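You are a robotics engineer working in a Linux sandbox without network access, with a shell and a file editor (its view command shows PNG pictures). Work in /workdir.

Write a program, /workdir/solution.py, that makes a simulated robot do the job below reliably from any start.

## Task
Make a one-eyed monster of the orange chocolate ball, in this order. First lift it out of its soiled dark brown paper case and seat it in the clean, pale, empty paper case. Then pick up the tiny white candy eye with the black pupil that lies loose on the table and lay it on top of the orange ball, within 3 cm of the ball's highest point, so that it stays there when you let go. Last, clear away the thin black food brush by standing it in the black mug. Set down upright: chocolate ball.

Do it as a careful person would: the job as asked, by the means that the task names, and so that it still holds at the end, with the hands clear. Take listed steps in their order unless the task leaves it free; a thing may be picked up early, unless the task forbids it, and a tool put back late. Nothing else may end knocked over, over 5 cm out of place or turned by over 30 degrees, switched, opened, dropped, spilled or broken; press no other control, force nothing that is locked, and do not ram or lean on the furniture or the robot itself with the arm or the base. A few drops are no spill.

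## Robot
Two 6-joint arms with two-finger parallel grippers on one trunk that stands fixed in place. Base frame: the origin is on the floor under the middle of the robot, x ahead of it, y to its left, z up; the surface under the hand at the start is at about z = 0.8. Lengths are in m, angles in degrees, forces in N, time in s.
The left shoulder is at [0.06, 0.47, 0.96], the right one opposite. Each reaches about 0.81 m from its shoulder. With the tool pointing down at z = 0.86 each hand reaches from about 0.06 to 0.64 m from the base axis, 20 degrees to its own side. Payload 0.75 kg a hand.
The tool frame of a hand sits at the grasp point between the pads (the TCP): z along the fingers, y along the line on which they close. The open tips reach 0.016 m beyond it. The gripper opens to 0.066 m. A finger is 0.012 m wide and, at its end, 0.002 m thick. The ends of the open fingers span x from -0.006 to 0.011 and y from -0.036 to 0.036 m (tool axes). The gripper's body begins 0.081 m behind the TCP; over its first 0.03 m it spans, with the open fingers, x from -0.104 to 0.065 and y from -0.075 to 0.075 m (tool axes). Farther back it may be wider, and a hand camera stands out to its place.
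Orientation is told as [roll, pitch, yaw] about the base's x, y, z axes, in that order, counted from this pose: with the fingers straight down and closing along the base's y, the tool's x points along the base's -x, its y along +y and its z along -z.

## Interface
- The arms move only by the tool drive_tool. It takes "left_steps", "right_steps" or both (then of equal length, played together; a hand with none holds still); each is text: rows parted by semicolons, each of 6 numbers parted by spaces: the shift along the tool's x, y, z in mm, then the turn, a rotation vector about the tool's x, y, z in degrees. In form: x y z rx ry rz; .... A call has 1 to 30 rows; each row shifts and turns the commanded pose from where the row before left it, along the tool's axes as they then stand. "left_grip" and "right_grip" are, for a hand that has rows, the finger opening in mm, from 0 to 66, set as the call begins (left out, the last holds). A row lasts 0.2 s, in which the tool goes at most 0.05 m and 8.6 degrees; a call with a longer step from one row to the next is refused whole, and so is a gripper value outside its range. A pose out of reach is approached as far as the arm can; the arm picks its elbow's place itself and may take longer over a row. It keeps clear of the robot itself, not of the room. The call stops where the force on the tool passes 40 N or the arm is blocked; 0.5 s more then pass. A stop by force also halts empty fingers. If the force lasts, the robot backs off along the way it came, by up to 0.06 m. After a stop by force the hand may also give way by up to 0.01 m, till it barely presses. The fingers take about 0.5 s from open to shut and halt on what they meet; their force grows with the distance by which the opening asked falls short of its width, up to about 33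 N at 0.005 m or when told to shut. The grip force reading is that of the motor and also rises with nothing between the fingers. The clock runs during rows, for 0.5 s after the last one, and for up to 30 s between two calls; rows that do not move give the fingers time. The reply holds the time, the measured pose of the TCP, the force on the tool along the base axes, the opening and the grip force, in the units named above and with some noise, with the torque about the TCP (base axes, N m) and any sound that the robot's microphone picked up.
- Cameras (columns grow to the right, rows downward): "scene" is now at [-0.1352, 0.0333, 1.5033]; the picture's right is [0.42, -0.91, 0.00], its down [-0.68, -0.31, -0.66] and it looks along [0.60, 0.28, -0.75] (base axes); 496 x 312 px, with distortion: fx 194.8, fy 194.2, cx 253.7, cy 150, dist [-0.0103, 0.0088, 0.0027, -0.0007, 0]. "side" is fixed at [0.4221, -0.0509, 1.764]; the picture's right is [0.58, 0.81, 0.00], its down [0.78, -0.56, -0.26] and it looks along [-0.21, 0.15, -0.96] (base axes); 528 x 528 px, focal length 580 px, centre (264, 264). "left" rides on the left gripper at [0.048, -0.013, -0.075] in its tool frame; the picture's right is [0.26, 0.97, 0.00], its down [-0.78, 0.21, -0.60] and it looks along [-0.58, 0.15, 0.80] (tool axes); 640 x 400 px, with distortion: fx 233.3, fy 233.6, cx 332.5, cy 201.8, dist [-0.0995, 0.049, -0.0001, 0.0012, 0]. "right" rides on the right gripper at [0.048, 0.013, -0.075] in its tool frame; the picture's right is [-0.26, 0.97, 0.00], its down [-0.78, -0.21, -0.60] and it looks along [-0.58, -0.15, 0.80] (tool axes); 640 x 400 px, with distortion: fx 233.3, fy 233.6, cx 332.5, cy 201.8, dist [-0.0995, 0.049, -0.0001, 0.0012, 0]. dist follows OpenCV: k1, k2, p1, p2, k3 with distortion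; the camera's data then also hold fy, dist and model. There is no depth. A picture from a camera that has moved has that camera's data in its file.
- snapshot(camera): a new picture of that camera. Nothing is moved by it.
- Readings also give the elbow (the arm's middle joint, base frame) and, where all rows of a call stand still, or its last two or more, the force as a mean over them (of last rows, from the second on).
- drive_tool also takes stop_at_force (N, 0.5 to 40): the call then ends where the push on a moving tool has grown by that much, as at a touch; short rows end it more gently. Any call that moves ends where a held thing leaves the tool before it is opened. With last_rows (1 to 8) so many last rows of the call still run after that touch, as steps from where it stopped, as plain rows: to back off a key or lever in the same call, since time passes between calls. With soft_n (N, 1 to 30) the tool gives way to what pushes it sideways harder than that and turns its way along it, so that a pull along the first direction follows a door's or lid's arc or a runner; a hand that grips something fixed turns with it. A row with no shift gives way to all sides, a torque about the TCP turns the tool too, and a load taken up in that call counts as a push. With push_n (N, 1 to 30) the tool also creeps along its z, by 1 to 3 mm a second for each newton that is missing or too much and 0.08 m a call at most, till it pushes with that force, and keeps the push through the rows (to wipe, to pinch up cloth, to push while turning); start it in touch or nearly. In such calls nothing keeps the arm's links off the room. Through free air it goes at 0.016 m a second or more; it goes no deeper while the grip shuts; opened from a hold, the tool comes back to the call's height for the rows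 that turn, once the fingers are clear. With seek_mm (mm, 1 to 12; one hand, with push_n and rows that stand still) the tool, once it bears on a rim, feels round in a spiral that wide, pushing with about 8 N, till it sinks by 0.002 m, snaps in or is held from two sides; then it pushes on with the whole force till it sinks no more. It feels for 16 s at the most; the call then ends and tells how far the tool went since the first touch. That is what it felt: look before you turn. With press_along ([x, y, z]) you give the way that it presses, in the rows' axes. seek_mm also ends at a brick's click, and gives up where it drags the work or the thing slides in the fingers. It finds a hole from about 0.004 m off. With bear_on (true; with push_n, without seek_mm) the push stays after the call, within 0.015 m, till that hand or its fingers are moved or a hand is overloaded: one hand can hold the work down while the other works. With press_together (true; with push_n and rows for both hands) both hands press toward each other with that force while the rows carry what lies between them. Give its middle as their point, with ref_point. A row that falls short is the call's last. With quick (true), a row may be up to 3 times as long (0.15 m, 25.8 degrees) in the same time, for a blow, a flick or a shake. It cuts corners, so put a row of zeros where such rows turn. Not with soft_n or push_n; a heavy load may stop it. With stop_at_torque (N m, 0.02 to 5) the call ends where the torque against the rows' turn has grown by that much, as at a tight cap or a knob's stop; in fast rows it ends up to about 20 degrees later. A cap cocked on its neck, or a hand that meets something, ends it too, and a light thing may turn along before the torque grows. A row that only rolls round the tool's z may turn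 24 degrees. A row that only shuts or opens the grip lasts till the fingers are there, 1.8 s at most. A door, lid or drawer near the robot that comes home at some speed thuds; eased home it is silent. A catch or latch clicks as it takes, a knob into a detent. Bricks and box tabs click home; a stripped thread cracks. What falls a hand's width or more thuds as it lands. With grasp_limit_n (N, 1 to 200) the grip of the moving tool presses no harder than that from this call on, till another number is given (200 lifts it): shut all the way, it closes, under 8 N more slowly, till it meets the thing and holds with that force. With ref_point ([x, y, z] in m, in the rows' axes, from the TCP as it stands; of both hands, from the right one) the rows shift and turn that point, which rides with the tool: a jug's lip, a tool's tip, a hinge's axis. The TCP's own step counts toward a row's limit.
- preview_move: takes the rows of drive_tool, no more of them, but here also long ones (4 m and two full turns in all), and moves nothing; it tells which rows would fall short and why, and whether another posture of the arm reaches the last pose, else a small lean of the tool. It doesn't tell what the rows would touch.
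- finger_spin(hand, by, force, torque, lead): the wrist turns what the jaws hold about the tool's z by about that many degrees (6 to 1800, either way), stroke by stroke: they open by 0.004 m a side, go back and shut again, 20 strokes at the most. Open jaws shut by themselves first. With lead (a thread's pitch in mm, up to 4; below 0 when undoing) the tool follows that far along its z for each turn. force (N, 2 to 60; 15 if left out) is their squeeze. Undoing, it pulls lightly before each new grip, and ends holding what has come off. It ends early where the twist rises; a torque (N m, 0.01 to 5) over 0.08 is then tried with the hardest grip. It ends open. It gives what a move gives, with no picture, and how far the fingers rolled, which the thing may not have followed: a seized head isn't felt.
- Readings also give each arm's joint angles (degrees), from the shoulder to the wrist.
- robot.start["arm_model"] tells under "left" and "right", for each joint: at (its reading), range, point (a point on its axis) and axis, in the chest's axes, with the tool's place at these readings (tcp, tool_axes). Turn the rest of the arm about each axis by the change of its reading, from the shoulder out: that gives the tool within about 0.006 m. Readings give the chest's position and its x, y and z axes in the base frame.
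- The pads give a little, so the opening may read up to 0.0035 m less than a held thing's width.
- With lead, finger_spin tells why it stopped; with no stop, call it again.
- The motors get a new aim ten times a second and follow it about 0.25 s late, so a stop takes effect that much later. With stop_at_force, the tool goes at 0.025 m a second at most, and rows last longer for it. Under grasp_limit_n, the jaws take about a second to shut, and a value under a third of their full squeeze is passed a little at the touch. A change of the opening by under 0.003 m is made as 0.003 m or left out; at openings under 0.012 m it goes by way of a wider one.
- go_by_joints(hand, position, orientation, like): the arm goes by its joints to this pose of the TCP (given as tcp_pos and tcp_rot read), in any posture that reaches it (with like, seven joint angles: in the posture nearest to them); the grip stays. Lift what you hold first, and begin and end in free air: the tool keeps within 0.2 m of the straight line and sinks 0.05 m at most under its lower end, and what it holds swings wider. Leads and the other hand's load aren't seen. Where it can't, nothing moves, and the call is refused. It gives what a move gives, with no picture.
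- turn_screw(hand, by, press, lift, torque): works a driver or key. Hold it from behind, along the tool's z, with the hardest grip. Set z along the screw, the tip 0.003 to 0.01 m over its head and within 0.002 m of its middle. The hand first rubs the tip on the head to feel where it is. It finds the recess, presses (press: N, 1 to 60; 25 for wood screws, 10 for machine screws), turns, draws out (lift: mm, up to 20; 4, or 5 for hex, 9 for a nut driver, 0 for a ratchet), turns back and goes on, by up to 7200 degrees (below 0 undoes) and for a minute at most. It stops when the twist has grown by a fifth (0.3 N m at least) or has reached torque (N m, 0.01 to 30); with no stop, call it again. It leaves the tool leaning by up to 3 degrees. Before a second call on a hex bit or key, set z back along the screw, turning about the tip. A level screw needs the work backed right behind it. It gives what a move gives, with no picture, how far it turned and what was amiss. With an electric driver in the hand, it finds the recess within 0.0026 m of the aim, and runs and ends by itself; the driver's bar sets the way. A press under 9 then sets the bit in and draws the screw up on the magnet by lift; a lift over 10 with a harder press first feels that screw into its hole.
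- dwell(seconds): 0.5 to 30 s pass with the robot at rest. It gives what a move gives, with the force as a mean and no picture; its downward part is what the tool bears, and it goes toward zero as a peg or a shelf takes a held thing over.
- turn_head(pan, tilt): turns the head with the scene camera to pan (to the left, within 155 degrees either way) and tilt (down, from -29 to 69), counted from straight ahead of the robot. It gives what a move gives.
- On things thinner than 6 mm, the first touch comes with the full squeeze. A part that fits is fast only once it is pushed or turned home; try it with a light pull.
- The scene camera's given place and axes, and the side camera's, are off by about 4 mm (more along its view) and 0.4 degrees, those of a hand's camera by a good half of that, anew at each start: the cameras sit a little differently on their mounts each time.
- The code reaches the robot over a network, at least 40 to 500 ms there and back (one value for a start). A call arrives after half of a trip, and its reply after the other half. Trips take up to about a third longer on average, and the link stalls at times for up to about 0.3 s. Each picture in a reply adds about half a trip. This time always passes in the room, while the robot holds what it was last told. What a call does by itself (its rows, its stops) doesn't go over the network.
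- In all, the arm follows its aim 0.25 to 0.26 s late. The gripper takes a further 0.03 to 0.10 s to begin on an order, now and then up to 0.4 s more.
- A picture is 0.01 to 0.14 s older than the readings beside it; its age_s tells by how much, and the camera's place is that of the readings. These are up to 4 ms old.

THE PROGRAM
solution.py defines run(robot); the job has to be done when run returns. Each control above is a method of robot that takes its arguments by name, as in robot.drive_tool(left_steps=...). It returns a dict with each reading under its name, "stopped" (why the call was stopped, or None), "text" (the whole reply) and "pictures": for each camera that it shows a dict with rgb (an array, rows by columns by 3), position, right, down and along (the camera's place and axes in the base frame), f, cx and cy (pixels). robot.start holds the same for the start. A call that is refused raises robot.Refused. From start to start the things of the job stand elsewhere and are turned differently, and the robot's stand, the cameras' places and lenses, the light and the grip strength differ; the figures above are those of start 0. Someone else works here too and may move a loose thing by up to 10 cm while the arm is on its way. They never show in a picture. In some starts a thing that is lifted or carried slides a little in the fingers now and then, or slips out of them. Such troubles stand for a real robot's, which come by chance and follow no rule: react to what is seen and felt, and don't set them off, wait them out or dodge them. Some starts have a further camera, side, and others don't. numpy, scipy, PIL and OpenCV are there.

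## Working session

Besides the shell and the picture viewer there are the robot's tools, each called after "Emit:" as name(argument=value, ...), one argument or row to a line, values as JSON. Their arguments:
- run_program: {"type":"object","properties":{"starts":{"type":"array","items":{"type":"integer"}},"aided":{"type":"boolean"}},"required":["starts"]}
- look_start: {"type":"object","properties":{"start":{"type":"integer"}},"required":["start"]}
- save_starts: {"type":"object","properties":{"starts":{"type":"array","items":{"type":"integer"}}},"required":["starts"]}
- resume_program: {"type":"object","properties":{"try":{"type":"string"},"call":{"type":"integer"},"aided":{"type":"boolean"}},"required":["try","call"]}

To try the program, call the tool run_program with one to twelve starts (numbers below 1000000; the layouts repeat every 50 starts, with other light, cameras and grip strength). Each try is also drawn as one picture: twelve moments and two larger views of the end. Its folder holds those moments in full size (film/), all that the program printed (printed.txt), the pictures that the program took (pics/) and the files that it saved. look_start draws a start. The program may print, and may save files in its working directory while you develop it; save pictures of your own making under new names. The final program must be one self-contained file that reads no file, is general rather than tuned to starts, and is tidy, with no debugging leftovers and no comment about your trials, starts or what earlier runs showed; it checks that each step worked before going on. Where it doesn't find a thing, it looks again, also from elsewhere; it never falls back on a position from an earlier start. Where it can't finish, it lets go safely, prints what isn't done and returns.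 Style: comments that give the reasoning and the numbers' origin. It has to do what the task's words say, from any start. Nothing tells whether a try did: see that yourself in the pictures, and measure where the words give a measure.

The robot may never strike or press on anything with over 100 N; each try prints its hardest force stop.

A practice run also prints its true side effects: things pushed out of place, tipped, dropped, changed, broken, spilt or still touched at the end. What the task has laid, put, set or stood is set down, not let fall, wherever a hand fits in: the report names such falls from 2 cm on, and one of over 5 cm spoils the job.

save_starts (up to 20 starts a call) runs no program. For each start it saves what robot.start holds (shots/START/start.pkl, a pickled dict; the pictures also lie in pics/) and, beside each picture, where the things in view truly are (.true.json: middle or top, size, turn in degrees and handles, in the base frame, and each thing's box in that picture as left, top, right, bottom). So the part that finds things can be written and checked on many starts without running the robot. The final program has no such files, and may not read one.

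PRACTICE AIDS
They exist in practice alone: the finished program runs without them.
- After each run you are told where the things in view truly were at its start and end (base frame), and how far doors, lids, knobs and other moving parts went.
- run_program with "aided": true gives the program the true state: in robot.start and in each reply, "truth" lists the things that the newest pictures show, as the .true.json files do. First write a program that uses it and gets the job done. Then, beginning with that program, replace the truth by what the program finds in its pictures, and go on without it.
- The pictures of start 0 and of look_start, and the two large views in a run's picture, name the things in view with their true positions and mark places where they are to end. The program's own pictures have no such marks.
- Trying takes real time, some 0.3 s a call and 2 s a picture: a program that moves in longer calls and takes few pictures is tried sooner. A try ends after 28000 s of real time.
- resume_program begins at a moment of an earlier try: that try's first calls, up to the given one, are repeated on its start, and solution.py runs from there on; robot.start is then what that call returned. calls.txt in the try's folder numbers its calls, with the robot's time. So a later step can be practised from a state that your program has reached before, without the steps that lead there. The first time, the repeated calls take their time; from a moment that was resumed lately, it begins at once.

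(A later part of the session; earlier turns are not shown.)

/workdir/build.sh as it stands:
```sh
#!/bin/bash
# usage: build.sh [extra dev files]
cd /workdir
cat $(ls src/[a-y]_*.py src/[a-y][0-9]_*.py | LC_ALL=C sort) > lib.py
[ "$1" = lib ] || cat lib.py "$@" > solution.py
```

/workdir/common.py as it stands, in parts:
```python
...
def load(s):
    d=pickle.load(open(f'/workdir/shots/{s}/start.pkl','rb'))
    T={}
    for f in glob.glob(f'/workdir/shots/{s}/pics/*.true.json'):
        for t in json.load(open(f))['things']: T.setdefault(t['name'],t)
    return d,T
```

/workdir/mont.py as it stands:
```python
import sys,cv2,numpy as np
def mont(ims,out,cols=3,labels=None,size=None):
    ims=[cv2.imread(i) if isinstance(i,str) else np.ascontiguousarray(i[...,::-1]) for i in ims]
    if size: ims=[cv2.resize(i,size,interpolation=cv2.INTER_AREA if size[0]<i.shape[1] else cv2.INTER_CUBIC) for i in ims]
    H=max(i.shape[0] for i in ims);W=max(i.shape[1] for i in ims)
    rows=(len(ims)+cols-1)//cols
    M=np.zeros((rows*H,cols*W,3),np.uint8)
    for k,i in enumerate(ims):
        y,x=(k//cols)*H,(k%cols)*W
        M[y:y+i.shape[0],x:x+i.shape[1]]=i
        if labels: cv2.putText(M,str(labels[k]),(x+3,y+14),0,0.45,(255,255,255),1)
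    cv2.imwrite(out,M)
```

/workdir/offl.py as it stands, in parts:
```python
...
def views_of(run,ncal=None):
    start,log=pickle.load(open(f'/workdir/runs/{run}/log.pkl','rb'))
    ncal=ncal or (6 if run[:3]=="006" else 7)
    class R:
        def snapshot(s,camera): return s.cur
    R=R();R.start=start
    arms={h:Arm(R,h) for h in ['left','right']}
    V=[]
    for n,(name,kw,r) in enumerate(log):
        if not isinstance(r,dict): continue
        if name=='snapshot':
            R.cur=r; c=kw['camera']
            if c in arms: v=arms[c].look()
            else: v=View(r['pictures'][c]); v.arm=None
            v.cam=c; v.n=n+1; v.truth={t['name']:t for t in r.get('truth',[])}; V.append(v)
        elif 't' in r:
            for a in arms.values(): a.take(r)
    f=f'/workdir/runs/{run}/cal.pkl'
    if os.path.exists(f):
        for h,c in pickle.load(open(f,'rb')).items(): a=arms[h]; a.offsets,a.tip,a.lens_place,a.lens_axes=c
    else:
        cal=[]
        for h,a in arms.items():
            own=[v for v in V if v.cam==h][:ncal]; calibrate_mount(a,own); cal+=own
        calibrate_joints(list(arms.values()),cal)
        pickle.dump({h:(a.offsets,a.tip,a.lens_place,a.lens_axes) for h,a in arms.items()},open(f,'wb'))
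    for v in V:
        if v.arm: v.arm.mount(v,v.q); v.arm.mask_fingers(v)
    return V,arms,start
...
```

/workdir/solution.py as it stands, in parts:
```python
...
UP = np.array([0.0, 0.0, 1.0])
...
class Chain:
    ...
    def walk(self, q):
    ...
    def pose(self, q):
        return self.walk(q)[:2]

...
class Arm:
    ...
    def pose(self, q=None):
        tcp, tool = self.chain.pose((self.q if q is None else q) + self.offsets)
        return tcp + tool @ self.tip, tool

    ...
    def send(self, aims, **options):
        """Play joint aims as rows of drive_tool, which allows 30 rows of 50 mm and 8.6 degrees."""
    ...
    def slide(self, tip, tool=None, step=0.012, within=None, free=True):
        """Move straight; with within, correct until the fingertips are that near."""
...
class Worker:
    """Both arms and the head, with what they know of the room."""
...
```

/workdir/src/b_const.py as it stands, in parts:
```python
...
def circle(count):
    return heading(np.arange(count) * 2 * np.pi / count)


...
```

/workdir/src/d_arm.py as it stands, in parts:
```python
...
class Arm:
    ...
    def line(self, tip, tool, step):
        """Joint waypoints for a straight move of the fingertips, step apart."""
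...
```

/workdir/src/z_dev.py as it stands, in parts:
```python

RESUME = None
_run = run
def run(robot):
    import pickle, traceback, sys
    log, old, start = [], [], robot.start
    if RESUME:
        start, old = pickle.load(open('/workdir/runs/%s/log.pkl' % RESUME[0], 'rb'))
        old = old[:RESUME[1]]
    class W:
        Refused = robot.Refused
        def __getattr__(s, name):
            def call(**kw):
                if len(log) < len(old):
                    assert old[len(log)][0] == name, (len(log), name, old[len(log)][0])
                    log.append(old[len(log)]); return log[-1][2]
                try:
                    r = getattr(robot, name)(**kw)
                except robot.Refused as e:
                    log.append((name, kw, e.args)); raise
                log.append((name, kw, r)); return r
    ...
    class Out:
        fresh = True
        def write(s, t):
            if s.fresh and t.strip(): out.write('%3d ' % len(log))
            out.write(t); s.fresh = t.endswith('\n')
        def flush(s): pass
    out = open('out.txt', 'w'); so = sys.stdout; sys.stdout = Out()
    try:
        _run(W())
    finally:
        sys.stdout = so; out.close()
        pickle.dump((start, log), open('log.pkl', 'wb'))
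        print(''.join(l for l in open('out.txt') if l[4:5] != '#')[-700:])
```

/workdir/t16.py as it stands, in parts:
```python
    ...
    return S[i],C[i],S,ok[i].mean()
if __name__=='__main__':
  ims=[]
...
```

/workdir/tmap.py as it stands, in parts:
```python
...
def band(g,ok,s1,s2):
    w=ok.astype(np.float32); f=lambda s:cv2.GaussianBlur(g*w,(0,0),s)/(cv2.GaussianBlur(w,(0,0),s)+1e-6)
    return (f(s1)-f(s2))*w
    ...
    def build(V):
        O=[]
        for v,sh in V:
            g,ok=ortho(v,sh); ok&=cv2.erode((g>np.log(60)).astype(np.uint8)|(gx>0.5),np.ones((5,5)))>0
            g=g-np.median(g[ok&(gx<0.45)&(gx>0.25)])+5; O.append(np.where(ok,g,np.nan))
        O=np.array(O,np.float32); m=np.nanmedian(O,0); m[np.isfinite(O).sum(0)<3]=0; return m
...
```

```bash
cd /workdir && cut -c1-170 runs/010_start8/out.txt | head -75; python lg.py 010_start8 70 135
```

```text
 32 # cal 0.0005615100526538301
 32 # found ball 4 4 [ 429.77 -140.18  833.  ]
 32 # found clean case 4 4 [396.22 -16.68 829.  ]
 32 # found mug 4 4 [406.34 188.52 895.  ]
 32 # found eye 4 4 [ 298.1  -142.97  804.  ]
 32 # found brush 5 5 [306.37  49.88 803.   265.95 -97.68 803.  ]
 34 # head [ 3.43 -8.72  0.    1.15 -7.92  0.   -1.33 -6.9   0.  ]
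 34 # plan ball right 10.0 0.8952802448803402
 36 # sight clean case [array([ 0.66, -0.31,  0.  ])]
 36 # sight mug []
 37 # sight mug [array([ 2.64, -0.7 ,  0.  ])]
 39 # sight ball [array([ 0.02,  0.08, -0.01])]
 39 # sight mug []
 40 # sight mug [array([ 2.51, -0.92,  0.  ])]
 42 # sight ball [array([0.3 , 0.08, 0.31])]
 48 # sight ball [array([ 0.11,  0.2 , -0.01])]
 48 # miss [ 1.85 -0.56  0.78]
 51 # grip ball 0.0625 8.6
 53 # in hand [ 2.71 -0.04 -6.01] 0.0625 8.9
 55 # in hand [ 2.7  -0.05 -5.94] 0.0625 8.6
 55 # pleats 0.4519201867801589 [-0.9  0.5  0. ]
 56 # in hand [ 2.71 -0.03 -5.95] 0.0625 8.6
 58 # in hand [ 2.71 -0.04 -5.93] 0.0625 8.6
 60 # touch [ 0.3  -0.35  0.38]
 61 # touch [0.63 0.18 0.28]
 67 # sight ball [array([0.59, 0.19, 0.3 ])]
 67 # seated 0.5519911387664319 [-0.9 -0.2 -4.3] 0.8332985785714011
 67 # plan eye right 10.0 0.8468192735348083
 71 # sight eye [array([ 0.11, -0.17, -0.  ])]
 71 # sight mug []
 72 # sight mug [array([ 2.46, -0.66,  0.  ])]
 76 # sight eye [array([ 43.29, -47.92,   0.  ])]
 76 Trouble: the eye has moved
 81 # plan eye right 10.0 0.8468192735348083
 83 # sight eye [array([-0.47, -0.27, -0.  ])]
 83 # sight mug []
 84 # sight mug [array([ 2.5 , -1.04,  0.  ])]
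 86 # sight eye [array([0.54, 0.27, 0.  ])]
 89 # touch [-0.33  0.66  0.54]
 90 # touch [-0.24  0.65 -0.14]
 91 # eye miss [ 0.12 -0.7  -0.02] 799.8565771436216 0.2901650324012294
 94 # grip eye 0.0097 6.7
 97 # sight ball [array([ 0.11,  0.24, -0.26])]
102 # touch [ 0.85 -0.42  0.64]
103 # touch [ 1.19  0.33 -0.84]
104 # touch [ 1.43  0.66 -0.95]
111 # sight ball [array([-0.21, -0.19,  1.3 ])]
111 # eye on ball []
113 # sight ball [array([-0.24,  0.08,  0.42])]
113 # eye on ball []
113 Trouble: the eye isn't where it was
118 # search eye [397.57 -16.55 800.  ] []
120 # search eye [360.  20. 800.] []
122 # search eye [440.  20. 800.] []
124 # search eye [280.  20. 800.] []
127 # search eye [520.  20. 800.] [(np.float64(0.16850071310997009), array([432.98, -84.2 , 804.  ]))]
127 # plan eye right 10.0 -0.086379040314102
130 # sight eye []
130 Trouble: the eye isn't where it was
135 # search eye [432.98 -84.2  800.  ] []
137 # search eye [ 440. -140.  800.] []
139 # search eye [ 360. -140.  800.] []
141 # search eye [ 520. -140.  800.] []
143 # search eye [440.  20. 800.] []
145 # search eye [360.  20. 800.] []
147 # search eye [520.  20. 800.] []
149 # search eye [ 280. -140.  800.] []
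151 # search eye [ 600. -140.  800.] []
153 # search eye [280.  20. 800.] []
155 # search eye [600.  20. 800.] []
157 # search eye [ 440. -300.  800.] []
159 # search eye [ 360. -300.  800.] []
161 # search eye [ 520. -300.  800.] []
163 # search eye [ 200. -140.  800.] []
165 # search eye [200.  20. 800.] []
70 132.9 r 4 [ 288.5 -156.6  938.5] F [-3.2 -3.9 -5.3] o 23.6 0.0 24   
73 137.0 r 13 [ 299.1 -144.7  829. ] F [-1.2 -1.9  5.8] o 23.6 0.0    candy eye[ 342 -192  802   15    0] 
74 138.5 r 4 [ 302.2 -139.   832.1] F [ -7.9 -11.3   3.7] o 23.6 0.0    
75 140.1 r 4 [ 300.1 -141.6  828.9] F [2.8 1.6 5.7] o 23.6 0.0    
77 142.5 r 7 [ 298.5 -144.4  851.5] F [ -0.1  -0.4 -10. ] o 23.6 0.0    
78 145.2 r 10 [ 287.1 -157.1  935.1] F [-0.3  2.  -9.4] o 23.6 0.0    
79 148.3 r 12 [ 303.2 -351.5 1070.2] F [ 2.   2.  -8.4] o 23.6 0.2    
80 149.4 r 1 [ 302.9 -351.5 1067.9] F [ 0.1 -1.   6. ] o 23.6 0.1    
81 150.3 l 1 [ 302.   448.7 1066.4] F [-0.6 -0.1  6.7] o 66.0 0.0    
82 153.7 r 9 [ 329.9 -203.5  931.7] F [1.1 1.  7.4] o 23.6 0.1    
85 157.6 r 12 [ 343.  -189.6  829.4] F [1.8 0.6 6.9] o 23.6 0.1    
87 159.4 r 4 [ 342.5 -190.   824.9] F [-2.6 -2.9  6. ] o 23.6 0.1    
88 161.1 r 5 [ 343.  -189.4  820.6] F [1.7 1.9 6.9] o 23.6 0.0    
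89 162.4 r 3 [ 342.9 -189.6  818.3] F [-1.6 -0.8  7.1] o 23.6 0.1    
90 163.8 r 3 [ 343.  -189.6  817.6] F [-2.8 -2.  11.6] o 23.7 0.1    
92 165.2 r 2 [ 343.1 -189.6  817.6] F [-3.2 -0.7  3.2] o 23.6 0.1    
93 167.7 r 4 [ 345. -191.  818.] F [-4.9 -5.6  0.9] o 9.7 6.5 0   candy eye[ 342 -193  803   13    2] 
94 168.9 r 2 [ 345.1 -190.8  818.1] F [-4.4 -4.8 -0.1] o 9.7 6.7    candy eye[ 342 -192  803   13    2] 
95 171.2 r 8 [ 344.1 -190.3  834.4] F [  0.4  -1.5 -10.5] o 9.7 6.6    candy eye[ 341 -192  819   13    2] 
96 176.9 r 25 [389.8 -31.2 913.1] F [-13.3 -17.6  -4.2] o 9.7 6.3    candy eye[387 -34 898  22   2] 
98 179.4 r 7 [400.  -16.6 893.2] F [ -9.9 -14.5   0.5] o 9.6 6.2    candy eye[398 -19 878  22   2] 
99 180.9 r 4 [399.9 -16.2 892.4] F [-10.6 -13.2   1.3] o 9.6 7.3    candy eye[398 -19 877  22   2] 
101 182.9 r 5 [400.5 -15.8 886. ] F [2.5 2.2 6.3] o 9.6 6.1    candy eye[398 -18 871  21   2] 
102 184.2 r 3 [400.4 -15.6 883.2] F [2.1 1.1 5.4] o 9.6 6.3    candy eye[398 -18 868  21   2] 
103 185.6 r 3 [400.7 -14.9 881.7] F [7.9 9.  9.8] o 9.6 6.1    chocolate[398 -16 833 -78   0] candy eye[398 -17 867  21   2] 
104 186.9 r 3 [400.9 -14.6 881.6] F [ 5.3  5.8 10.1] o 9.6 6.3    chocolate[398 -16 833 -78   1] 
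106 188.4 r 2 [401.4 -14.4 882. ] F [0.2 1.1 4.7] o 9.6 6.8    candy eye[399 -17 867  21   2] 
107 189.9 r 4 [402.1 -14.2 882.2] F [6.8 7.4 4.9] o 23.6 0.0 24   chocolate[396 -14 834 -79   6] candy eye[395 -13 868  20   1] 
108 192.1 r 7 [399.6 -17.1 888.5] F [ 3.5  5.2 -7.6] o 23.6 0.1    chocolate[398 -17 833 -79   0] candy eye[422 -84 805 -23 112] 
109 194.6 r 9 [393.3 -25.1 938.7] F [-1.1  0.2 -8.5] o 23.6 0.0    candy eye[ 434  -83  805 -151  103] 
110 196.3 r 5 [410.3 -23.1 958.8] F [-3.  -3.8  2.2] o 23.6 0.0    
112 199.2 r 9 [403.2 -28.9 960.2] F [-15.2 -22.6  -7.2] o 23.6 0.1    
114 204.3 r 20 [ 302.8 -350.4 1069.9] F [11.9  8.5  4.6] o 23.6 0.0    
115 205.3 r 1 [ 302.4 -350.3 1067.9] F [ 0.3 -1.6  6.5] o 23.6 0.1    
116 206.3 l 1 [ 302.3  448.8 1062.4] F [-1.   0.4 -0.6] o 66.0 0.1    
117 210.8 r 19 [401.6 -35.2 975.7] F [-14.3 -18.3  -4.6] o 23.6 0.0    
119 213.2 r 5 [362.6   1.8 973.8] F [-12.6 -20.8  -5.5] o 23.6 0.1    
121 216.3 r 9 [414.3 -32.  955.9] F [14.9 19.3  1.2] o 23.6 0.1    
123 219.2 r 8 [286.8   5.5 974.8] F [ -9.5 -18.9  -5.1] o 23.6 0.1    
125 224.1 r 17 [ 300.8 -350.8 1071.2] F [10.7  6.   4.2] o 23.6 0.0    
126 228.6 l 19 [488.2  65.4 960.5] F [-16.2  16.9  -3.1] o 66.0 0.1    
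128 234.6 l 19 [ 302.6  448.7 1067.3] F [13.2 -3.1  5.6] o 66.0 0.1    
129 238.9 r 18 [ 432.  -102.7  929.4] F [-14.3 -13.4  -0.8] o 23.6 0.1    
131 243.5 r 18 [ 302.8 -349.3 1066.8] F [12.1  7.2  4.2] o 23.6 0.0    
132 244.5 r 1 [ 302.2 -349.8 1065.7] F [-0.4  0.4  3.7] o 23.6 0.0    
133 245.4 l 1 [ 301.5  448.3 1065.7] F [-1.2 -2.9  5.5] o 66.0 0.0    
134 249.6 r 17 [ 432.1 -101.4  973.4] F [-14.5 -14.3  -2.5] o 23.6 0.1    
```

```bash
cd /workdir && cut -c1-170 runs/010_start1/out.txt | head -30; python lg.py 010_start1 34 66
```

```text
 32 # cal 0.0007690345061308718
 32 # found ball 6 6 [486.13 -89.18 833.  ]
 32 # found clean case 6 6 [463.21  71.66 829.  ]
 32 # found mug 5 5 [455.73 201.6  895.  ]
 32 # found eye 6 6 [449.74  -8.49 804.  ]
 32 # found brush 3 4 [370.51  88.07 803.   282.69 -37.21 803.  ]
 34 # head [-5.83 -5.93  0.   -5.56 -4.04  0.   -7.76 -7.38  0.  ]
 34 # plan ball right 40.0 0.541120979521361
 36 # sight clean case [array([-0.07,  0.12,  0.  ])]
 36 # sight mug []
 37 # sight mug [array([2.03, 1.79, 0.  ])]
 39 # sight ball [array([-1.3 ,  0.81,  1.12])]
 39 # sight mug []
 40 # sight mug [array([1.93, 1.59, 0.  ])]
 42 # sight ball [array([-0.75,  0.34,  0.38])]
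 45 # sight ball []
 45 Trouble: the ball isn't where it was
 52 # search ball [484.07 -88.02 800.  ] [(np.float64(0.7666666666666667), array([481.75, -91.3 , 834.33]))]
 52 # plan ball right 40.0 0.541120979521361
 54 # sight clean case [array([-0.35,  0.51,  0.  ])]
 54 # sight mug []
 55 # sight mug [array([1.97, 1.85, 0.  ])]
 57 # sight ball [array([ 0.09,  0.4 , -0.1 ])]
 57 # sight mug []
 58 # sight mug [array([1.92, 1.47, 0.  ])]
 60 # sight ball [array([-0.83,  0.68,  0.36])]
 63 # sight ball []
 63 Trouble: the ball isn't where it was
 70 # search ball [481.01 -90.22 800.  ] [(np.float64(0.7583333333333333), array([481.94, -91.37, 834.02]))]
 70 # plan ball right 40.0 0.541120979521361
35 91.8 r 17 [421.9   0.3 925.3] F [ -9.8 -13.9   0.2] o 66.0 0.0    
38 96.1 r 9 [ 418.2 -133.2  919.1] F [10.9 13.3 -5.3] o 66.0 0.1    
41 100.8 r 11 [ 486.3 -104.9  859.7] F [ -9.9 -11.    3.1] o 66.0 0.0    
43 103.4 r 4 [ 486.5 -105.4  858.4] F [ -7.3 -10.6   4.2] o 66.0 0.1    
44 106.0 r 8 [ 485.8 -106.2  841. ] F [1.3 1.3 6.7] o 65.8 0.1    
46 109.2 r 8 [ 472.4 -111.9  851.1] F [11.  11.2 -9.1] o 66.0 0.0    chocolate[477 -93 833 -92   0] soiled pa[477 -92 814 -92   0] 
47 112.5 r 11 [ 416.6 -132.6  922. ] F [ 9.8 11.7 -5.1] o 66.0 0.1    
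48 116.2 r 13 [ 291.7 -352.1 1068.1] F [ 1.6  1.7 -7.2] o 66.0 0.0    
49 117.6 r 1 [ 292.3 -350.9 1065.7] F [-0.9 -2.2  1.7] o 66.0 0.0    
50 118.8 l 1 [ 298.9  456.3 1064.8] F [-6.4  1.8 -3.8] o 66.0 0.1    
51 123.6 r 19 [ 481.7 -117.3  971.3] F [-16.5 -15.1  -4.1] o 66.0 0.0    
53 128.0 r 10 [420.4   0.2 914.6] F [14.9 15.1 -3. ] o 66.0 0.0    
56 132.5 r 9 [ 416.6 -133.5  925.7] F [10.1 11.6 -3.1] o 66.0 0.0    
59 137.3 r 12 [ 483.  -108.   861.2] F [-10.9  -9.9   3.6] o 66.0 0.0    
61 139.8 r 4 [ 483.2 -107.3  858.7] F [-10.1 -10.3   3.5] o 66.0 0.1    
62 142.4 r 8 [ 484.5 -107.7  842.5] F [1.7 1.5 5.9] o 66.0 0.0    
64 145.5 r 7 [ 472.2 -112.6  854.7] F [11.3 11.2 -7.6] o 66.0 0.1    chocolate[477 -93 833 -93   0] soiled pa[477 -93 814 -93   0] 
65 148.7 r 11 [ 417.9 -132.4  924.3] F [ 9.9 12.2 -5.9] o 66.0 0.1    
66 152.3 r 13 [ 292.1 -349.5 1070.1] F [ 4.   2.7 -5.9] o 66.0 0.0    
```

```bash
cd /workdir && cat > pv.py <<'EOF'
# pv.py RUN cols width n1 n2 ... | a-b : montage of the logged pictures by call number
import sys,pickle,numpy as np
from mont import mont
start,log=pickle.load(open(f'runs/{sys.argv[1]}/log.pkl','rb'))
ns=[]
for a in sys.argv[4:]:
    ns+=list(range(int(a.split('-')[0]),int(a.split('-')[-1])+1))
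ns=[n for n in ns if n<=len(log) and log[n-1][0]=='snapshot']
w=int(sys.argv[3])
mont([list(log[n-1][2]['pictures'].values())[0]['rgb'] for n in ns],'pics/a.png',int(sys.argv[2]),labels=[str(n) for n in ns],size=(w,w*5//8))
EOF
python pv.py 010_start1 3 520 39 42 45 && cp pics/a.png pics/b.png && python pv.py 010_start8 3 520 97 100 105 111 127 130
```

```text
(no output)
```

View /workdir/pics/b.png

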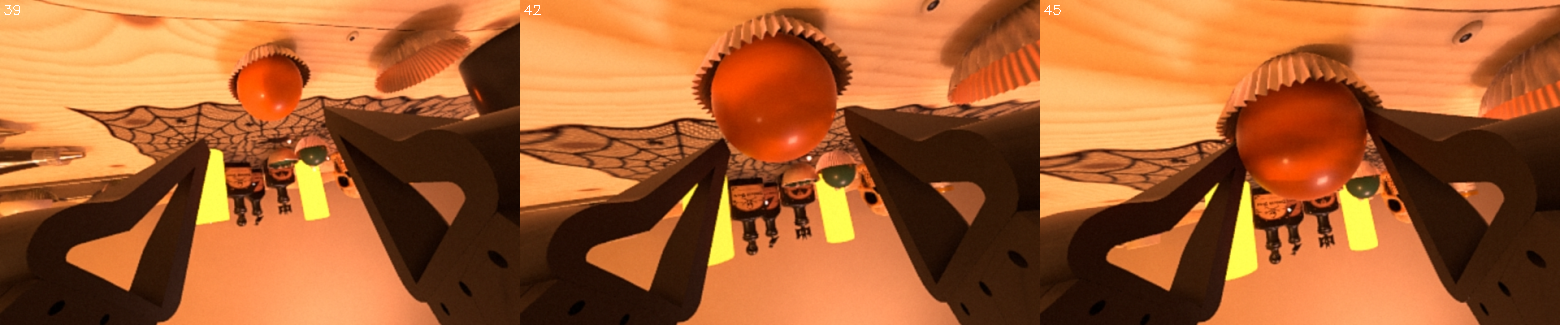

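View /workdir/pics/a.png

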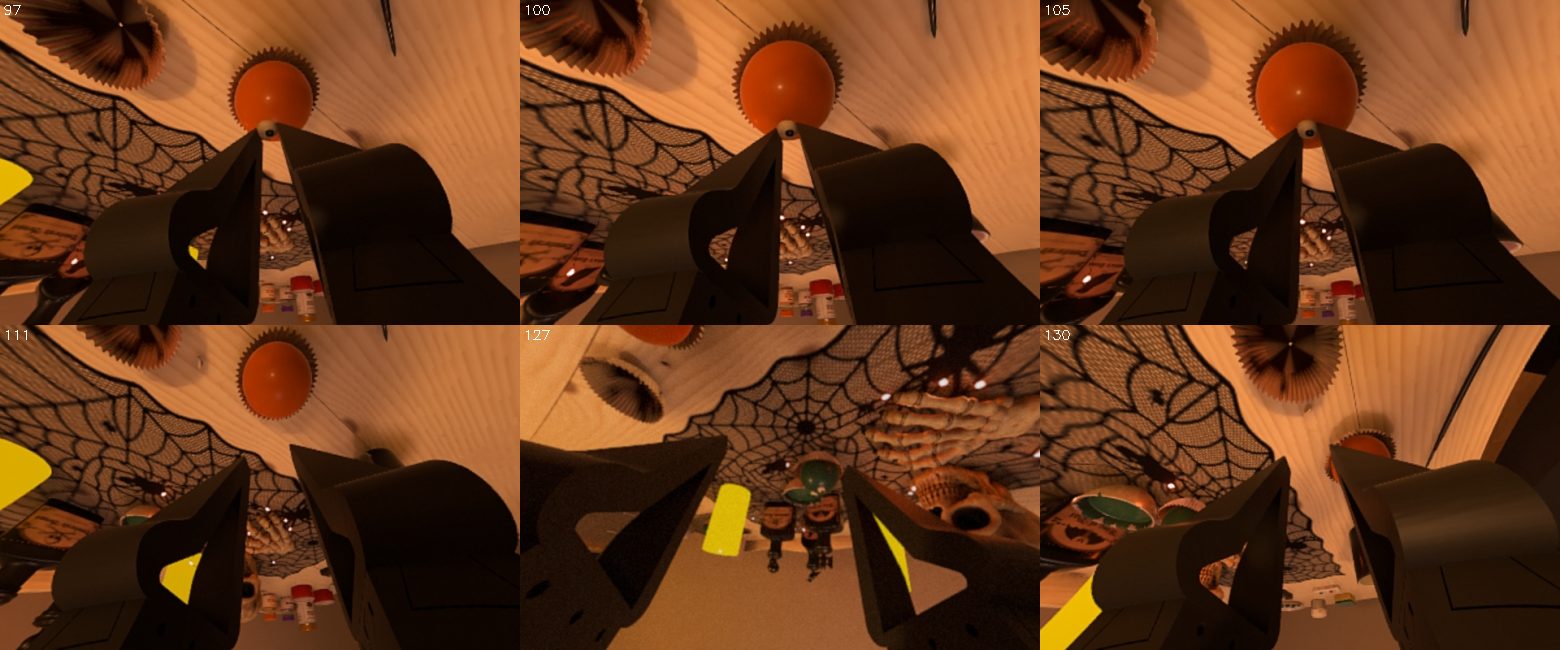

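```bash
cd /workdir && cat > rp.py <<'EOF'
# replay a run's own solution.py on its log, with hooks
import pickle,sys,io,contextlib,numpy as np
def replay(run,hook):
    src=open(f'/workdir/runs/{run}/solution.py').read()
    G={}; exec(compile(src,'sol','exec'),G)
    start,log=pickle.load(open(f'/workdir/runs/{run}/log.pkl','rb'))
    class Refused(Exception): pass
    class W:
        n=0
        def __getattr__(s,name):
            def call(**kw):
                if s.n>=len(log): raise StopIteration
                e=log[s.n]; s.n+=1; assert e[0]==name,(s.n,name,e[0])
                if not isinstance(e[2],dict): raise Refused(*e[2])
                return e[2]
            return call
    W.start=start; W.Refused=Refused; w=W()
    hook(G,w)
    with contextlib.redirect_stdout(io.StringIO()):
        try: G['_run'](w)
        except (StopIteration,AssertionError) as e: print('replay ended',e,file=sys.stderr)
    return G
if __name__=='__main__':
  for run in sys.argv[1:]:
    rec=[]
    def hook(G,w):
        f=G['Arm'].follow
        def follow(self,path,free=True):
            q0=self.q.copy(); b=self.band.copy()
            f(self,path,free)
            P=np.array([q0]+list(path)); run_len=np.zeros(6)
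            for j in range(6):
                d=np.diff(P[:,j]); k=len(d)-1; s=np.sign(d[np.nonzero(np.abs(d)>1e-5)[0][-1]]) if (np.abs(d)>1e-5).any() else 0
                t=0
                while k>=0 and d[k]*s>=-1e-5: t+=d[k]; k-=1
                run_len[j]=t
            tip,tool=self.pose(); _,_,pts,ax=self.chain.walk(self.q)
            rec.append(dict(n=w.n,side=self.side,q=self.q.copy(),q0=q0,goal=path[-1],lag=self.aim-self.q,run=run_len,free=free,band=b,tip=tip,pts=pts,ax=ax,rows=len(path)))
        G['Arm'].follow=follow
    replay(run,hook); pickle.dump(rec,open(f'runs/{run}/follow.pkl','wb')); print(run,len(rec))
EOF
(python rp.py 010_start8 008_start3 & python rp.py 010_start1 009_start8; wait) 2>&1 | tail
cat > t18.py <<'EOF'
import pickle,glob,numpy as np,matplotlib
matplotlib.use('Agg')
import matplotlib.pyplot as plt
fig,ax=plt.subplots(2,3,figsize=(15,9)); ax=ax.ravel()
for i,f in enumerate(sorted(glob.glob('runs/*/follow.pkl'))):
    R=pickle.load(open(f,'rb'))
    for j in range(6):
        for side,m in (('left','x'),('right','o')):
            X=[];Y=[]
            for r in R:
                if r['side']!=side or abs(r['run'][j])<np.radians(1.0) or abs(r['q'][j]-r['q0'][j])<np.radians(0.3): continue
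                d=(0.6*r['pts'][4]+0.4*r['tip'])-r['pts'][max(j,1)]
                X.append(np.cross(d,[0,0,-1])@r['ax'][j] if j else np.hypot(*d[:2])); Y.append(np.degrees(r['lag'][j]))
            ax[j].scatter(X,Y,marker=m,s=14,color='C%d'%(i%10))
        ax[j].set_title('joint %d'%j); ax[j].grid(True)
plt.tight_layout(); plt.savefig('pics/a.png',dpi=90)
EOF
python t18.py
```

```text
010_start1 99
009_start8 59
010_start8 160
008_start3 41Traceback (most recent call last):
  File "/workdir/t18.py", line 1, in <module>
    import pickle,glob,numpy as np,matplotlib
ModuleNotFoundError: No module named 'matplotlib'
```

```bash
cd /workdir && cat > plot.py <<'EOF'
import numpy as np,cv2
COL=[(31,119,180),(255,127,14),(44,160,44),(214,39,40),(148,103,189),(140,86,75),(227,119,194),(127,127,127),(188,189,34),(23,190,207)]
def scatter(series,title='',w=500,h=400):
    im=np.full((h,w,3),255,np.uint8); A=np.vstack([np.c_[x,y] for x,y in series if len(x)])
    lo,hi=A.min(0),A.max(0); pad=(hi-lo)*.06+1e-9; lo=lo-pad; hi=hi+pad
    P=lambda x,y:(int(40+(x-lo[0])/(hi[0]-lo[0])*(w-45)),int(h-20-(y-lo[1])/(hi[1]-lo[1])*(h-25)))
    for k in (0,1):
        st=10**np.floor(np.log10((hi[k]-lo[k])/3)); st*= 1 if (hi[k]-lo[k])/st<8 else 2 if (hi[k]-lo[k])/st<16 else 5
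        for t in np.arange(np.ceil(lo[k]/st)*st,hi[k],st):
            a,b=(P(t,lo[1]),P(t,hi[1])) if k==0 else (P(lo[0],t),P(hi[0],t)); cv2.line(im,a,b,(220,220,220))
            cv2.putText(im,'%.3g'%(round(t,6)),(a[0]-12,h-5) if k==0 else (0,a[1]+4),0,.38,(0,0,0))
    for i,(x,y) in enumerate(series):
        for a,b in zip(x,y): cv2.circle(im,P(a,b),2,COL[i%10],-1)
    cv2.putText(im,title,(45,15),0,.5,(0,0,0)); return im
EOF
cat > t18.py <<'EOF'
import pickle,glob,numpy as np
from plot import scatter
from mont import mont
ims=[]
for j in range(6):
    S=[]
    for i,f in enumerate(sorted(glob.glob('runs/*/follow.pkl'))):
        R=pickle.load(open(f,'rb'))
        for side in ('left','right'):
            X=[];Y=[]
            for r in R:
                if r['side']!=side or abs(r['run'][j])<np.radians(1.0) or abs(r['q'][j]-r['q0'][j])<np.radians(0.3): continue
                d=(0.6*r['pts'][4]+0.4*r['tip'])-r['pts'][max(j,1)]
                X.append(np.cross(d,[0,0,-1])@r['ax'][j] if j else np.hypot(*d[:2])); Y.append(np.degrees(r['lag'][j]))
            S.append((X,Y))
    ims.append(scatter(S,'joint %d'%j))
mont(ims,'pics/a.png',3,size=(500,400))
EOF
python t18.py
```

```text
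(no output)
```

View /workdir/pics/a.png

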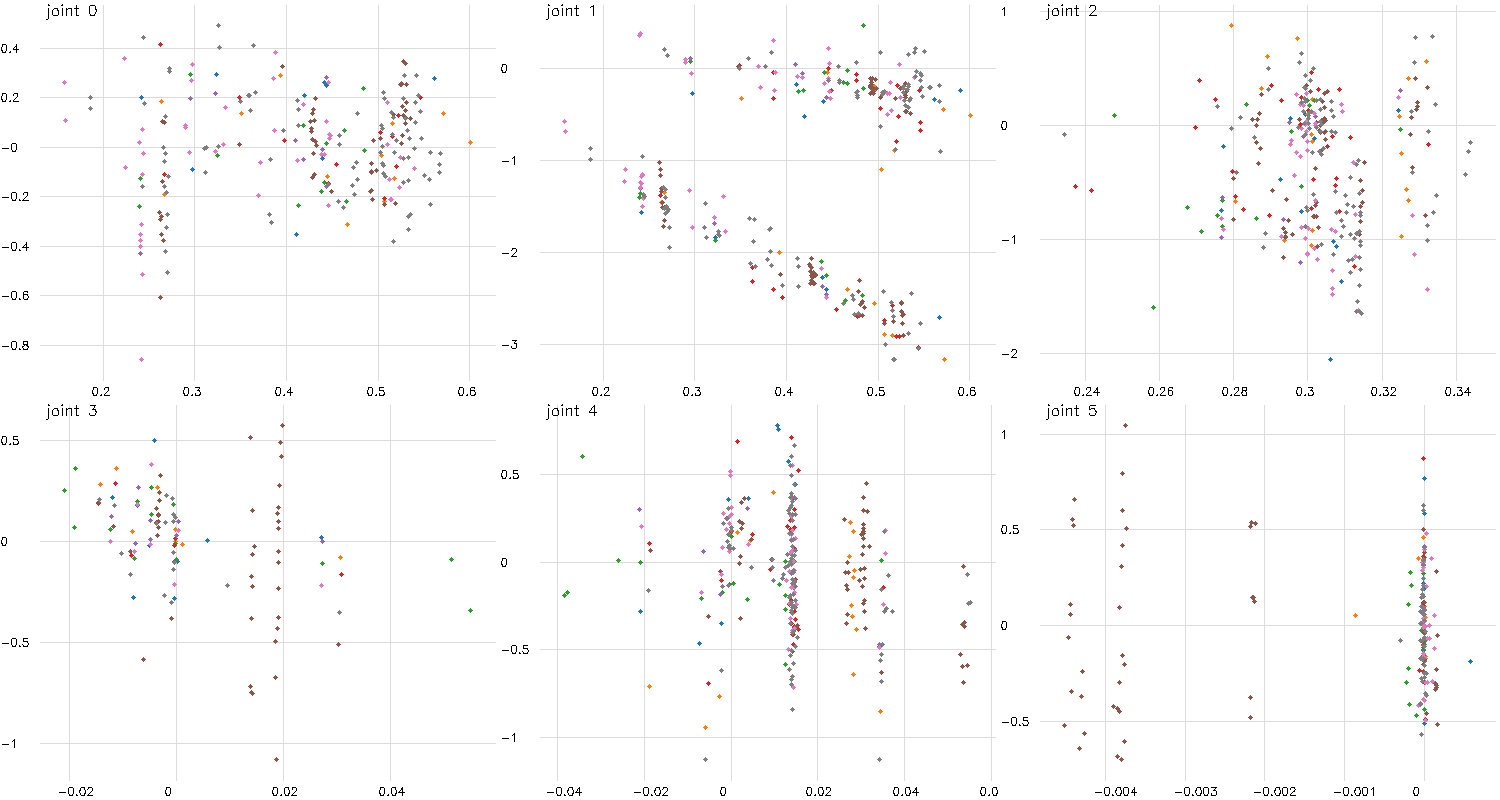

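```bash
cd /workdir && cat > t19.py <<'EOF'
import pickle,glob,numpy as np,sys
from plot import scatter
from mont import mont
ims=[]
for j in range(6):
    S=[]
    for i,f in enumerate(sorted(glob.glob('runs/%s/follow.pkl'%(sys.argv[1] if len(sys.argv)>1 else '*')))):
        R=pickle.load(open(f,'rb'))
        for side in ('left','right'):
            X=[];Y=[]
            for r in R:
                if r['side']!=side or abs(r['q'][j]-r['q0'][j])<np.radians(0.2) or r['run'][j]*(r['q'][j]-r['q0'][j])<=0: continue
                d=(0.6*r['pts'][4]+0.4*r['tip'])-r['pts'][max(j,1)]; L=np.cross(d,[0,0,-1])@r['ax'][j]
                v=np.degrees(r['run'][j])/r['rows']
                X.append(np.sign(v)*np.sqrt(abs(v))); Y.append(np.degrees(r['lag'][j])+(j==1)*(5.3*L if v<0 else 1.3*L-0.4))
            S.append((X,Y))
    ims.append(scatter(S,'joint %d'%j))
mont(ims,'pics/a.png',3,size=(500,400))
EOF
python t19.py
```

```text
(no output)
```

View /workdir/pics/a.png

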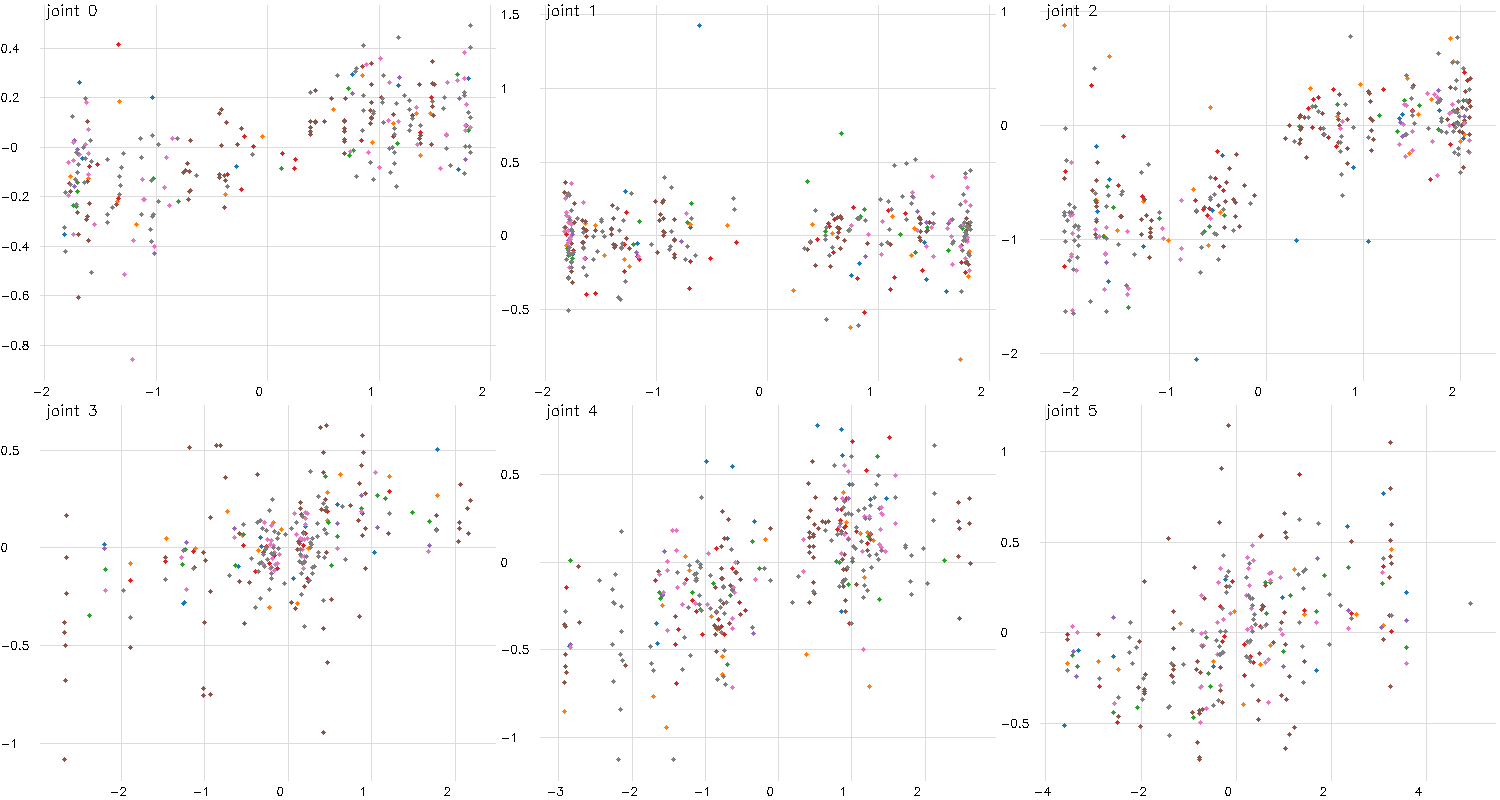

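```bash
cd /workdir && cat > t20.py <<'EOF'
import pickle,glob,numpy as np,sys
from plot import scatter
from mont import mont
ims=[]
B=np.array([[-.12,0,-.8,-.1,-.25,-.15],[.12,0,.05,.1,.2,.15]])
for j in range(6):
    S=[[[],[]] for _ in range(3)]; Q=[]
    for i,f in enumerate(sorted(glob.glob('runs/%s/follow.pkl'%(sys.argv[1] if len(sys.argv)>1 else '*')))):
        R=pickle.load(open(f,'rb'))
        for side in ('left','right'):
            last=None
            for r in R:
                if r['side']!=side: continue
                dq=np.degrees(r['q'][j]-r['q0'][j])
                if abs(dq)<0.08 or r['run'][j]*dq<=0: last=None; continue
                d=(0.6*r['pts'][4]+0.4*r['tip'])-r['pts'][max(j,1)]; L=np.cross(d,[0,0,-1])@r['ax'][j]
                res=np.degrees(r['lag'][j])-B[int(dq>0),j]+(j==1)*(5.3*L if dq<0 else 1.3*L-0.4)
                if last is not None and r['n']-last[1]<=2:
                    k=0 if abs(dq)<0.5 else 1 if abs(dq)<3 else 2
                    S[k][0].append(last[0]); S[k][1].append(res)
                last=(res,r['n'])
    print(j,[(len(x),'%.2f'%np.corrcoef(x,y)[0,1],'%.2f'%np.std(y)) for x,y in S if len(x)>3])
EOF
python t20.py; python - <<'EOF'
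import pickle,numpy as np
np.set_printoptions(precision=2,suppress=True,linewidth=200)
R=pickle.load(open('/workdir/runs/010_start1/follow.pkl','rb'))
for r in R:
    if r['side']=='right' and abs(r['tip'][1]+0.35)<0.02 or (r['side']=='right' and abs(r['tip'][1]-0.0)<0.03): print(r['n'],np.degrees(r['goal']),np.degrees(r['lag']),np.degrees(r['run']).astype(int))
EOF
```

```text
0 [(22, '0.01', '0.10'), (11, '-0.23', '0.10'), (167, '0.07', '0.16')]
1 [(16, '-0.29', '0.39'), (36, '0.50', '0.24'), (181, '0.04', '0.19')]
2 [(24, '0.35', '0.20'), (50, '-0.15', '0.29'), (175, '0.33', '0.36')]
3 [(50, '0.19', '0.22'), (59, '-0.40', '0.28'), (71, '0.19', '0.21')]
4 [(23, '0.47', '0.23'), (33, '-0.08', '0.26'), (183, '0.18', '0.26')]
5 [(20, '-0.28', '0.23'), (54, '-0.29', '0.37'), (93, '-0.09', '0.25')]
17 [ 26.23 -16.58 106.25   0.02  90.37  26.19] [ 0.1  -1.66  0.35 -0.38 -0.13  0.5 ] [ -1 -34  25  -3  12  64]
35 [51.89 27.9  84.65  3.32 29.1  -2.66] [ 0.25 -0.23 -0.79 -0.59 -0.59  0.52] [ 25  45 -21   3 -61 -28]
48 [ 24.84 -17.54 107.46   3.01  91.72  23.87] [ 0.11 -1.45 -0.88  0.13  0.23  0.28] [-26 -31   0  42  60 -37]
53 [51.9  27.91 84.64  3.32 29.1  -2.66] [ 0.02 -2.55 -0.37  0.17 -0.02 -0.48] [ 13  -7  29   0 -52   1]
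66 [ 24.84 -17.54 107.46   3.01  91.72  23.87] [-0.38 -1.72 -0.25  0.13  0.19 -0.31] [-25 -30   0  42  61 -37]
71 [51.95 27.95 84.57  3.32 29.13 -2.66] [ 0.16 -2.68  0.16 -0.31 -0.69  0.13] [ 13  -5  26   0 -51   1]
86 [ 24.84 -17.54 107.46   3.01  91.72  23.87] [-0.14 -1.52 -0.67  0.33  0.34 -0.34] [-26 -30  -1  42  60 -37]
91 [51.91 27.93 84.61  3.32 29.11 -2.66] [ 0.05 -2.77  0.14  0.3  -0.34 -0.37] [ 13  -5  27   0 -51   1]
104 [ 24.84 -17.54 107.46   3.01  91.72  23.87] [-0.28 -1.31 -0.38  0.03 -0.32 -0.23] [-26 -30  -1  41  60 -36]
109 [51.92 27.89 84.68  3.32 29.09 -2.66] [ 0.13 -2.91  0.41  0.04 -0.6   0.15] [ 13  -5  26   0 -51   1]
124 [ 24.84 -17.54 107.46   3.01  91.72  23.87] [-0.29 -1.17 -0.8   0.1   0.03 -0.32] [-26 -30  -1  42  60 -36]
129 [51.9  27.91 84.65  3.32 29.1  -2.66] [ 0.25 -2.64  0.07 -0.03 -0.35  0.15] [ 13  -5  26   0 -51   1]
144 [ 24.84 -17.54 107.46   3.01  91.72  23.87] [-0.61 -1.1  -0.89  0.2   0.37 -0.52] [-26 -29  -1  41  61 -36]
149 [51.91 28.02 84.45  3.32 29.18 -2.66] [ 0.26 -2.56 -0.08 -0.28 -0.53  0.53] [ 13  -5  26   0 -50   1]
165 [ 24.84 -17.54 107.46   3.01  91.72  23.87] [-0.35 -1.34 -0.7   0.24 -0.01 -0.3 ] [-26 -29  -2  42  61 -37]
170 [51.9  27.99 84.51  3.32 29.16 -2.66] [ 0.35 -2.68  0.2  -0.44 -0.37  0.54] [ 13  -5  26   0 -50   1]
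186 [ 24.84 -17.54 107.46   3.01  91.72  23.87] [-0.26 -1.03 -1.06  0.07  0.22 -0.05] [-26 -29  -1  41  61 -36]
```

```bash
cd /workdir && python - <<'EOF'
s=open('src/z_dev.py').read()
s=s.replace('''RESUME = None
''','''RESUME = None
EXP = None
JOBS = []
_init = Worker.__init__
def _init2(self, robot):
    _init(self, robot); JOBS.append(self)
Worker.__init__ = _init2
class Done(BaseException): pass
''')
s=s.replace('''                try:
                    r = getattr''','''                if EXP and len(log) == len(old) and JOBS:
                    EXP(JOBS.pop()); raise Done
                try:
                    r = getattr''')
s=s.replace('''        _run(W())
''','''        _run(W())
    except Done:
        pass
''')
open('src/z_dev.py','w').write(s)
EOF
cat > dev.sh <<'EOF'
#!/bin/bash
# dev.sh [try call [experiment file]]
cd /workdir; ./build.sh src/z_dev.py $3
[ -n "$1" ] && sed -i "s/^RESUME = None/RESUME = ('$1', $2)/" solution.py
python -c "import ast;ast.parse(open('solution.py').read())"
EOF
cat > x1.py <<'EOF'

def EXP(job):
    arm = job.arms[0]
    arm.slide(arm.pose()[0] - 0.01 * UP)
    for size, rows in ((0.002, 3), (0.001, 3), (0.0, 3), (0.002, 6), (0.003, 2)):
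        D = []
        for _ in range(12 if size else 6):
            before, now = arm.pose()
            arm.send([arm.aim + (arm.line(before - size * UP, now, 1)[-1] - arm.q) * (size > 0)] * rows)
            D.append(1000 * (arm.pose()[0] - before))
        print(size, rows, np.array(D)[:, 2], np.array(D)[:, :2].std(0))
EOF
./dev.sh 010_start8 72 x1.py
```

```text
(no output)
```

Emit:
resume_program(
  try="010_start8",
  call=72,
)

```text
start 8: the program ran to its end; ended at 232 s after 55 calls; force stops 0; side effects: candy eye was dragged, not carried; picture: runs/011_start8/film.png
truly, at the start (base frame, m): chocolate bomb middle [0.43, -0.14, 0.833], turned -90.0 degrees; paper case middle [0.397, -0.017, 0.814], turned -96.0 degrees; candy eye middle [0.299, -0.144, 0.802], turned 12.0 degrees; food brush middle [0.287, -0.022, 0.803], turned -106.0 degrees; mug middle [0.403, 0.171, 0.847], turned -98.0 degrees; soiled paper case middle [0.43, -0.14, 0.814], turned -90.0 degrees; round piping nozzle middle [0.522, -0.444, 0.814], turned -4.0 degrees; short flameless candle middle [0.698, -0.238, 0.875], turned -50.0 degrees; right table drawer middle [0.471, -0.32, 0.683], slid to 0.0 (shut 0.0, open 0.36); grass piping nozzle middle [0.601, -0.444, 0.814], turned -177.0 degrees; round-tip piping bag middle [0.519, -0.538, 0.82]; right eye of the bomb middle [0.663, -0.007, 0.866], turned -116.0 degrees; left eye of the bomb middle [0.655, 0.01, 0.866], turned -79.0 degrees
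truly, at the end (base frame, m): chocolate bomb middle [0.398, -0.017, 0.833], turned -78.0 degrees; paper case middle [0.397, -0.017, 0.814], turned -96.0 degrees; candy eye middle [0.342, -0.192, 0.802], turned 14.0 degrees; food brush middle [0.287, -0.022, 0.803], turned -106.0 degrees; mug middle [0.403, 0.171, 0.847], turned -98.0 degrees; soiled paper case middle [0.43, -0.14, 0.814], turned -90.0 degrees; right table drawer middle [0.471, -0.32, 0.683], slid to 0.0 (shut 0.0, open 0.36); candle remote middle [0.58, 0.52, 0.807], turned -90.0 degrees; left eye of the bomb middle [0.655, 0.01, 0.866], turned -79.0 degrees; paper case of the bomb with eyes middle [0.662, 0.0, 0.815], turned -70.0 degrees; right eye of the bomb middle [0.663, -0.007, 0.866], turned -116.0 degrees; chocolate bomb with eyes middle [0.661, 0.003, 0.833], turned -90.0 degrees; sponge middle [0.545, 0.67, 0.816]; short flameless candle middle [0.698, -0.238, 0.875], turned -50.0 degrees; grass piping nozzle middle [0.601, -0.444, 0.814], turned -177.0 degrees; small bowl middle [0.717, -0.056, 0.82], turned -90.0 degrees
truly, parts that move: right table drawer slides from 0 (shut) to 360 (open) mm: 0 at the start, 0 to 0 on the way, 0 at the end; remote on button slides from 0 (shut) to 2 (open) mm: -0 at the start, -0 to -0 on the way, -0 at the end; left table drawer slides from 0 (shut) to 360 (open) mm: 0 at the start, 0 to 0 on the way, 0 at the end
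 85 0.002 3 [-2.11 -2.4  -2.21 -1.99 -2.2  -1.51 -2.39 -2.2  -1.3  -3.31 -1.79 -1.52] [0.4  0.51]
 97 0.001 3 [-1.29 -0.41 -1.11 -1.29 -1.49 -0.42 -1.6  -1.41 -0.5  -0.88 -1.32 -0.5 ] [0.19 0.32]
103 0.0 3 [-0.31 -0.68 -0.31 -0.2   0.   -0.21] [0.1  0.07]
115 0.002 6 [-1.3  -2.11 -1.3  -2.09 -2.81 -1.41 -1.5  -2.   -2.6  -1.81 -1.7  -2.  ] [0.32 0.55]
127 0.003 2 [-3.21 -3.31 -2.4  -3.5  -3.01 -3.61 -2.9  -2.6  -3.   -3.81 -1.61 -3.4 ] [0.22 0.18]
```

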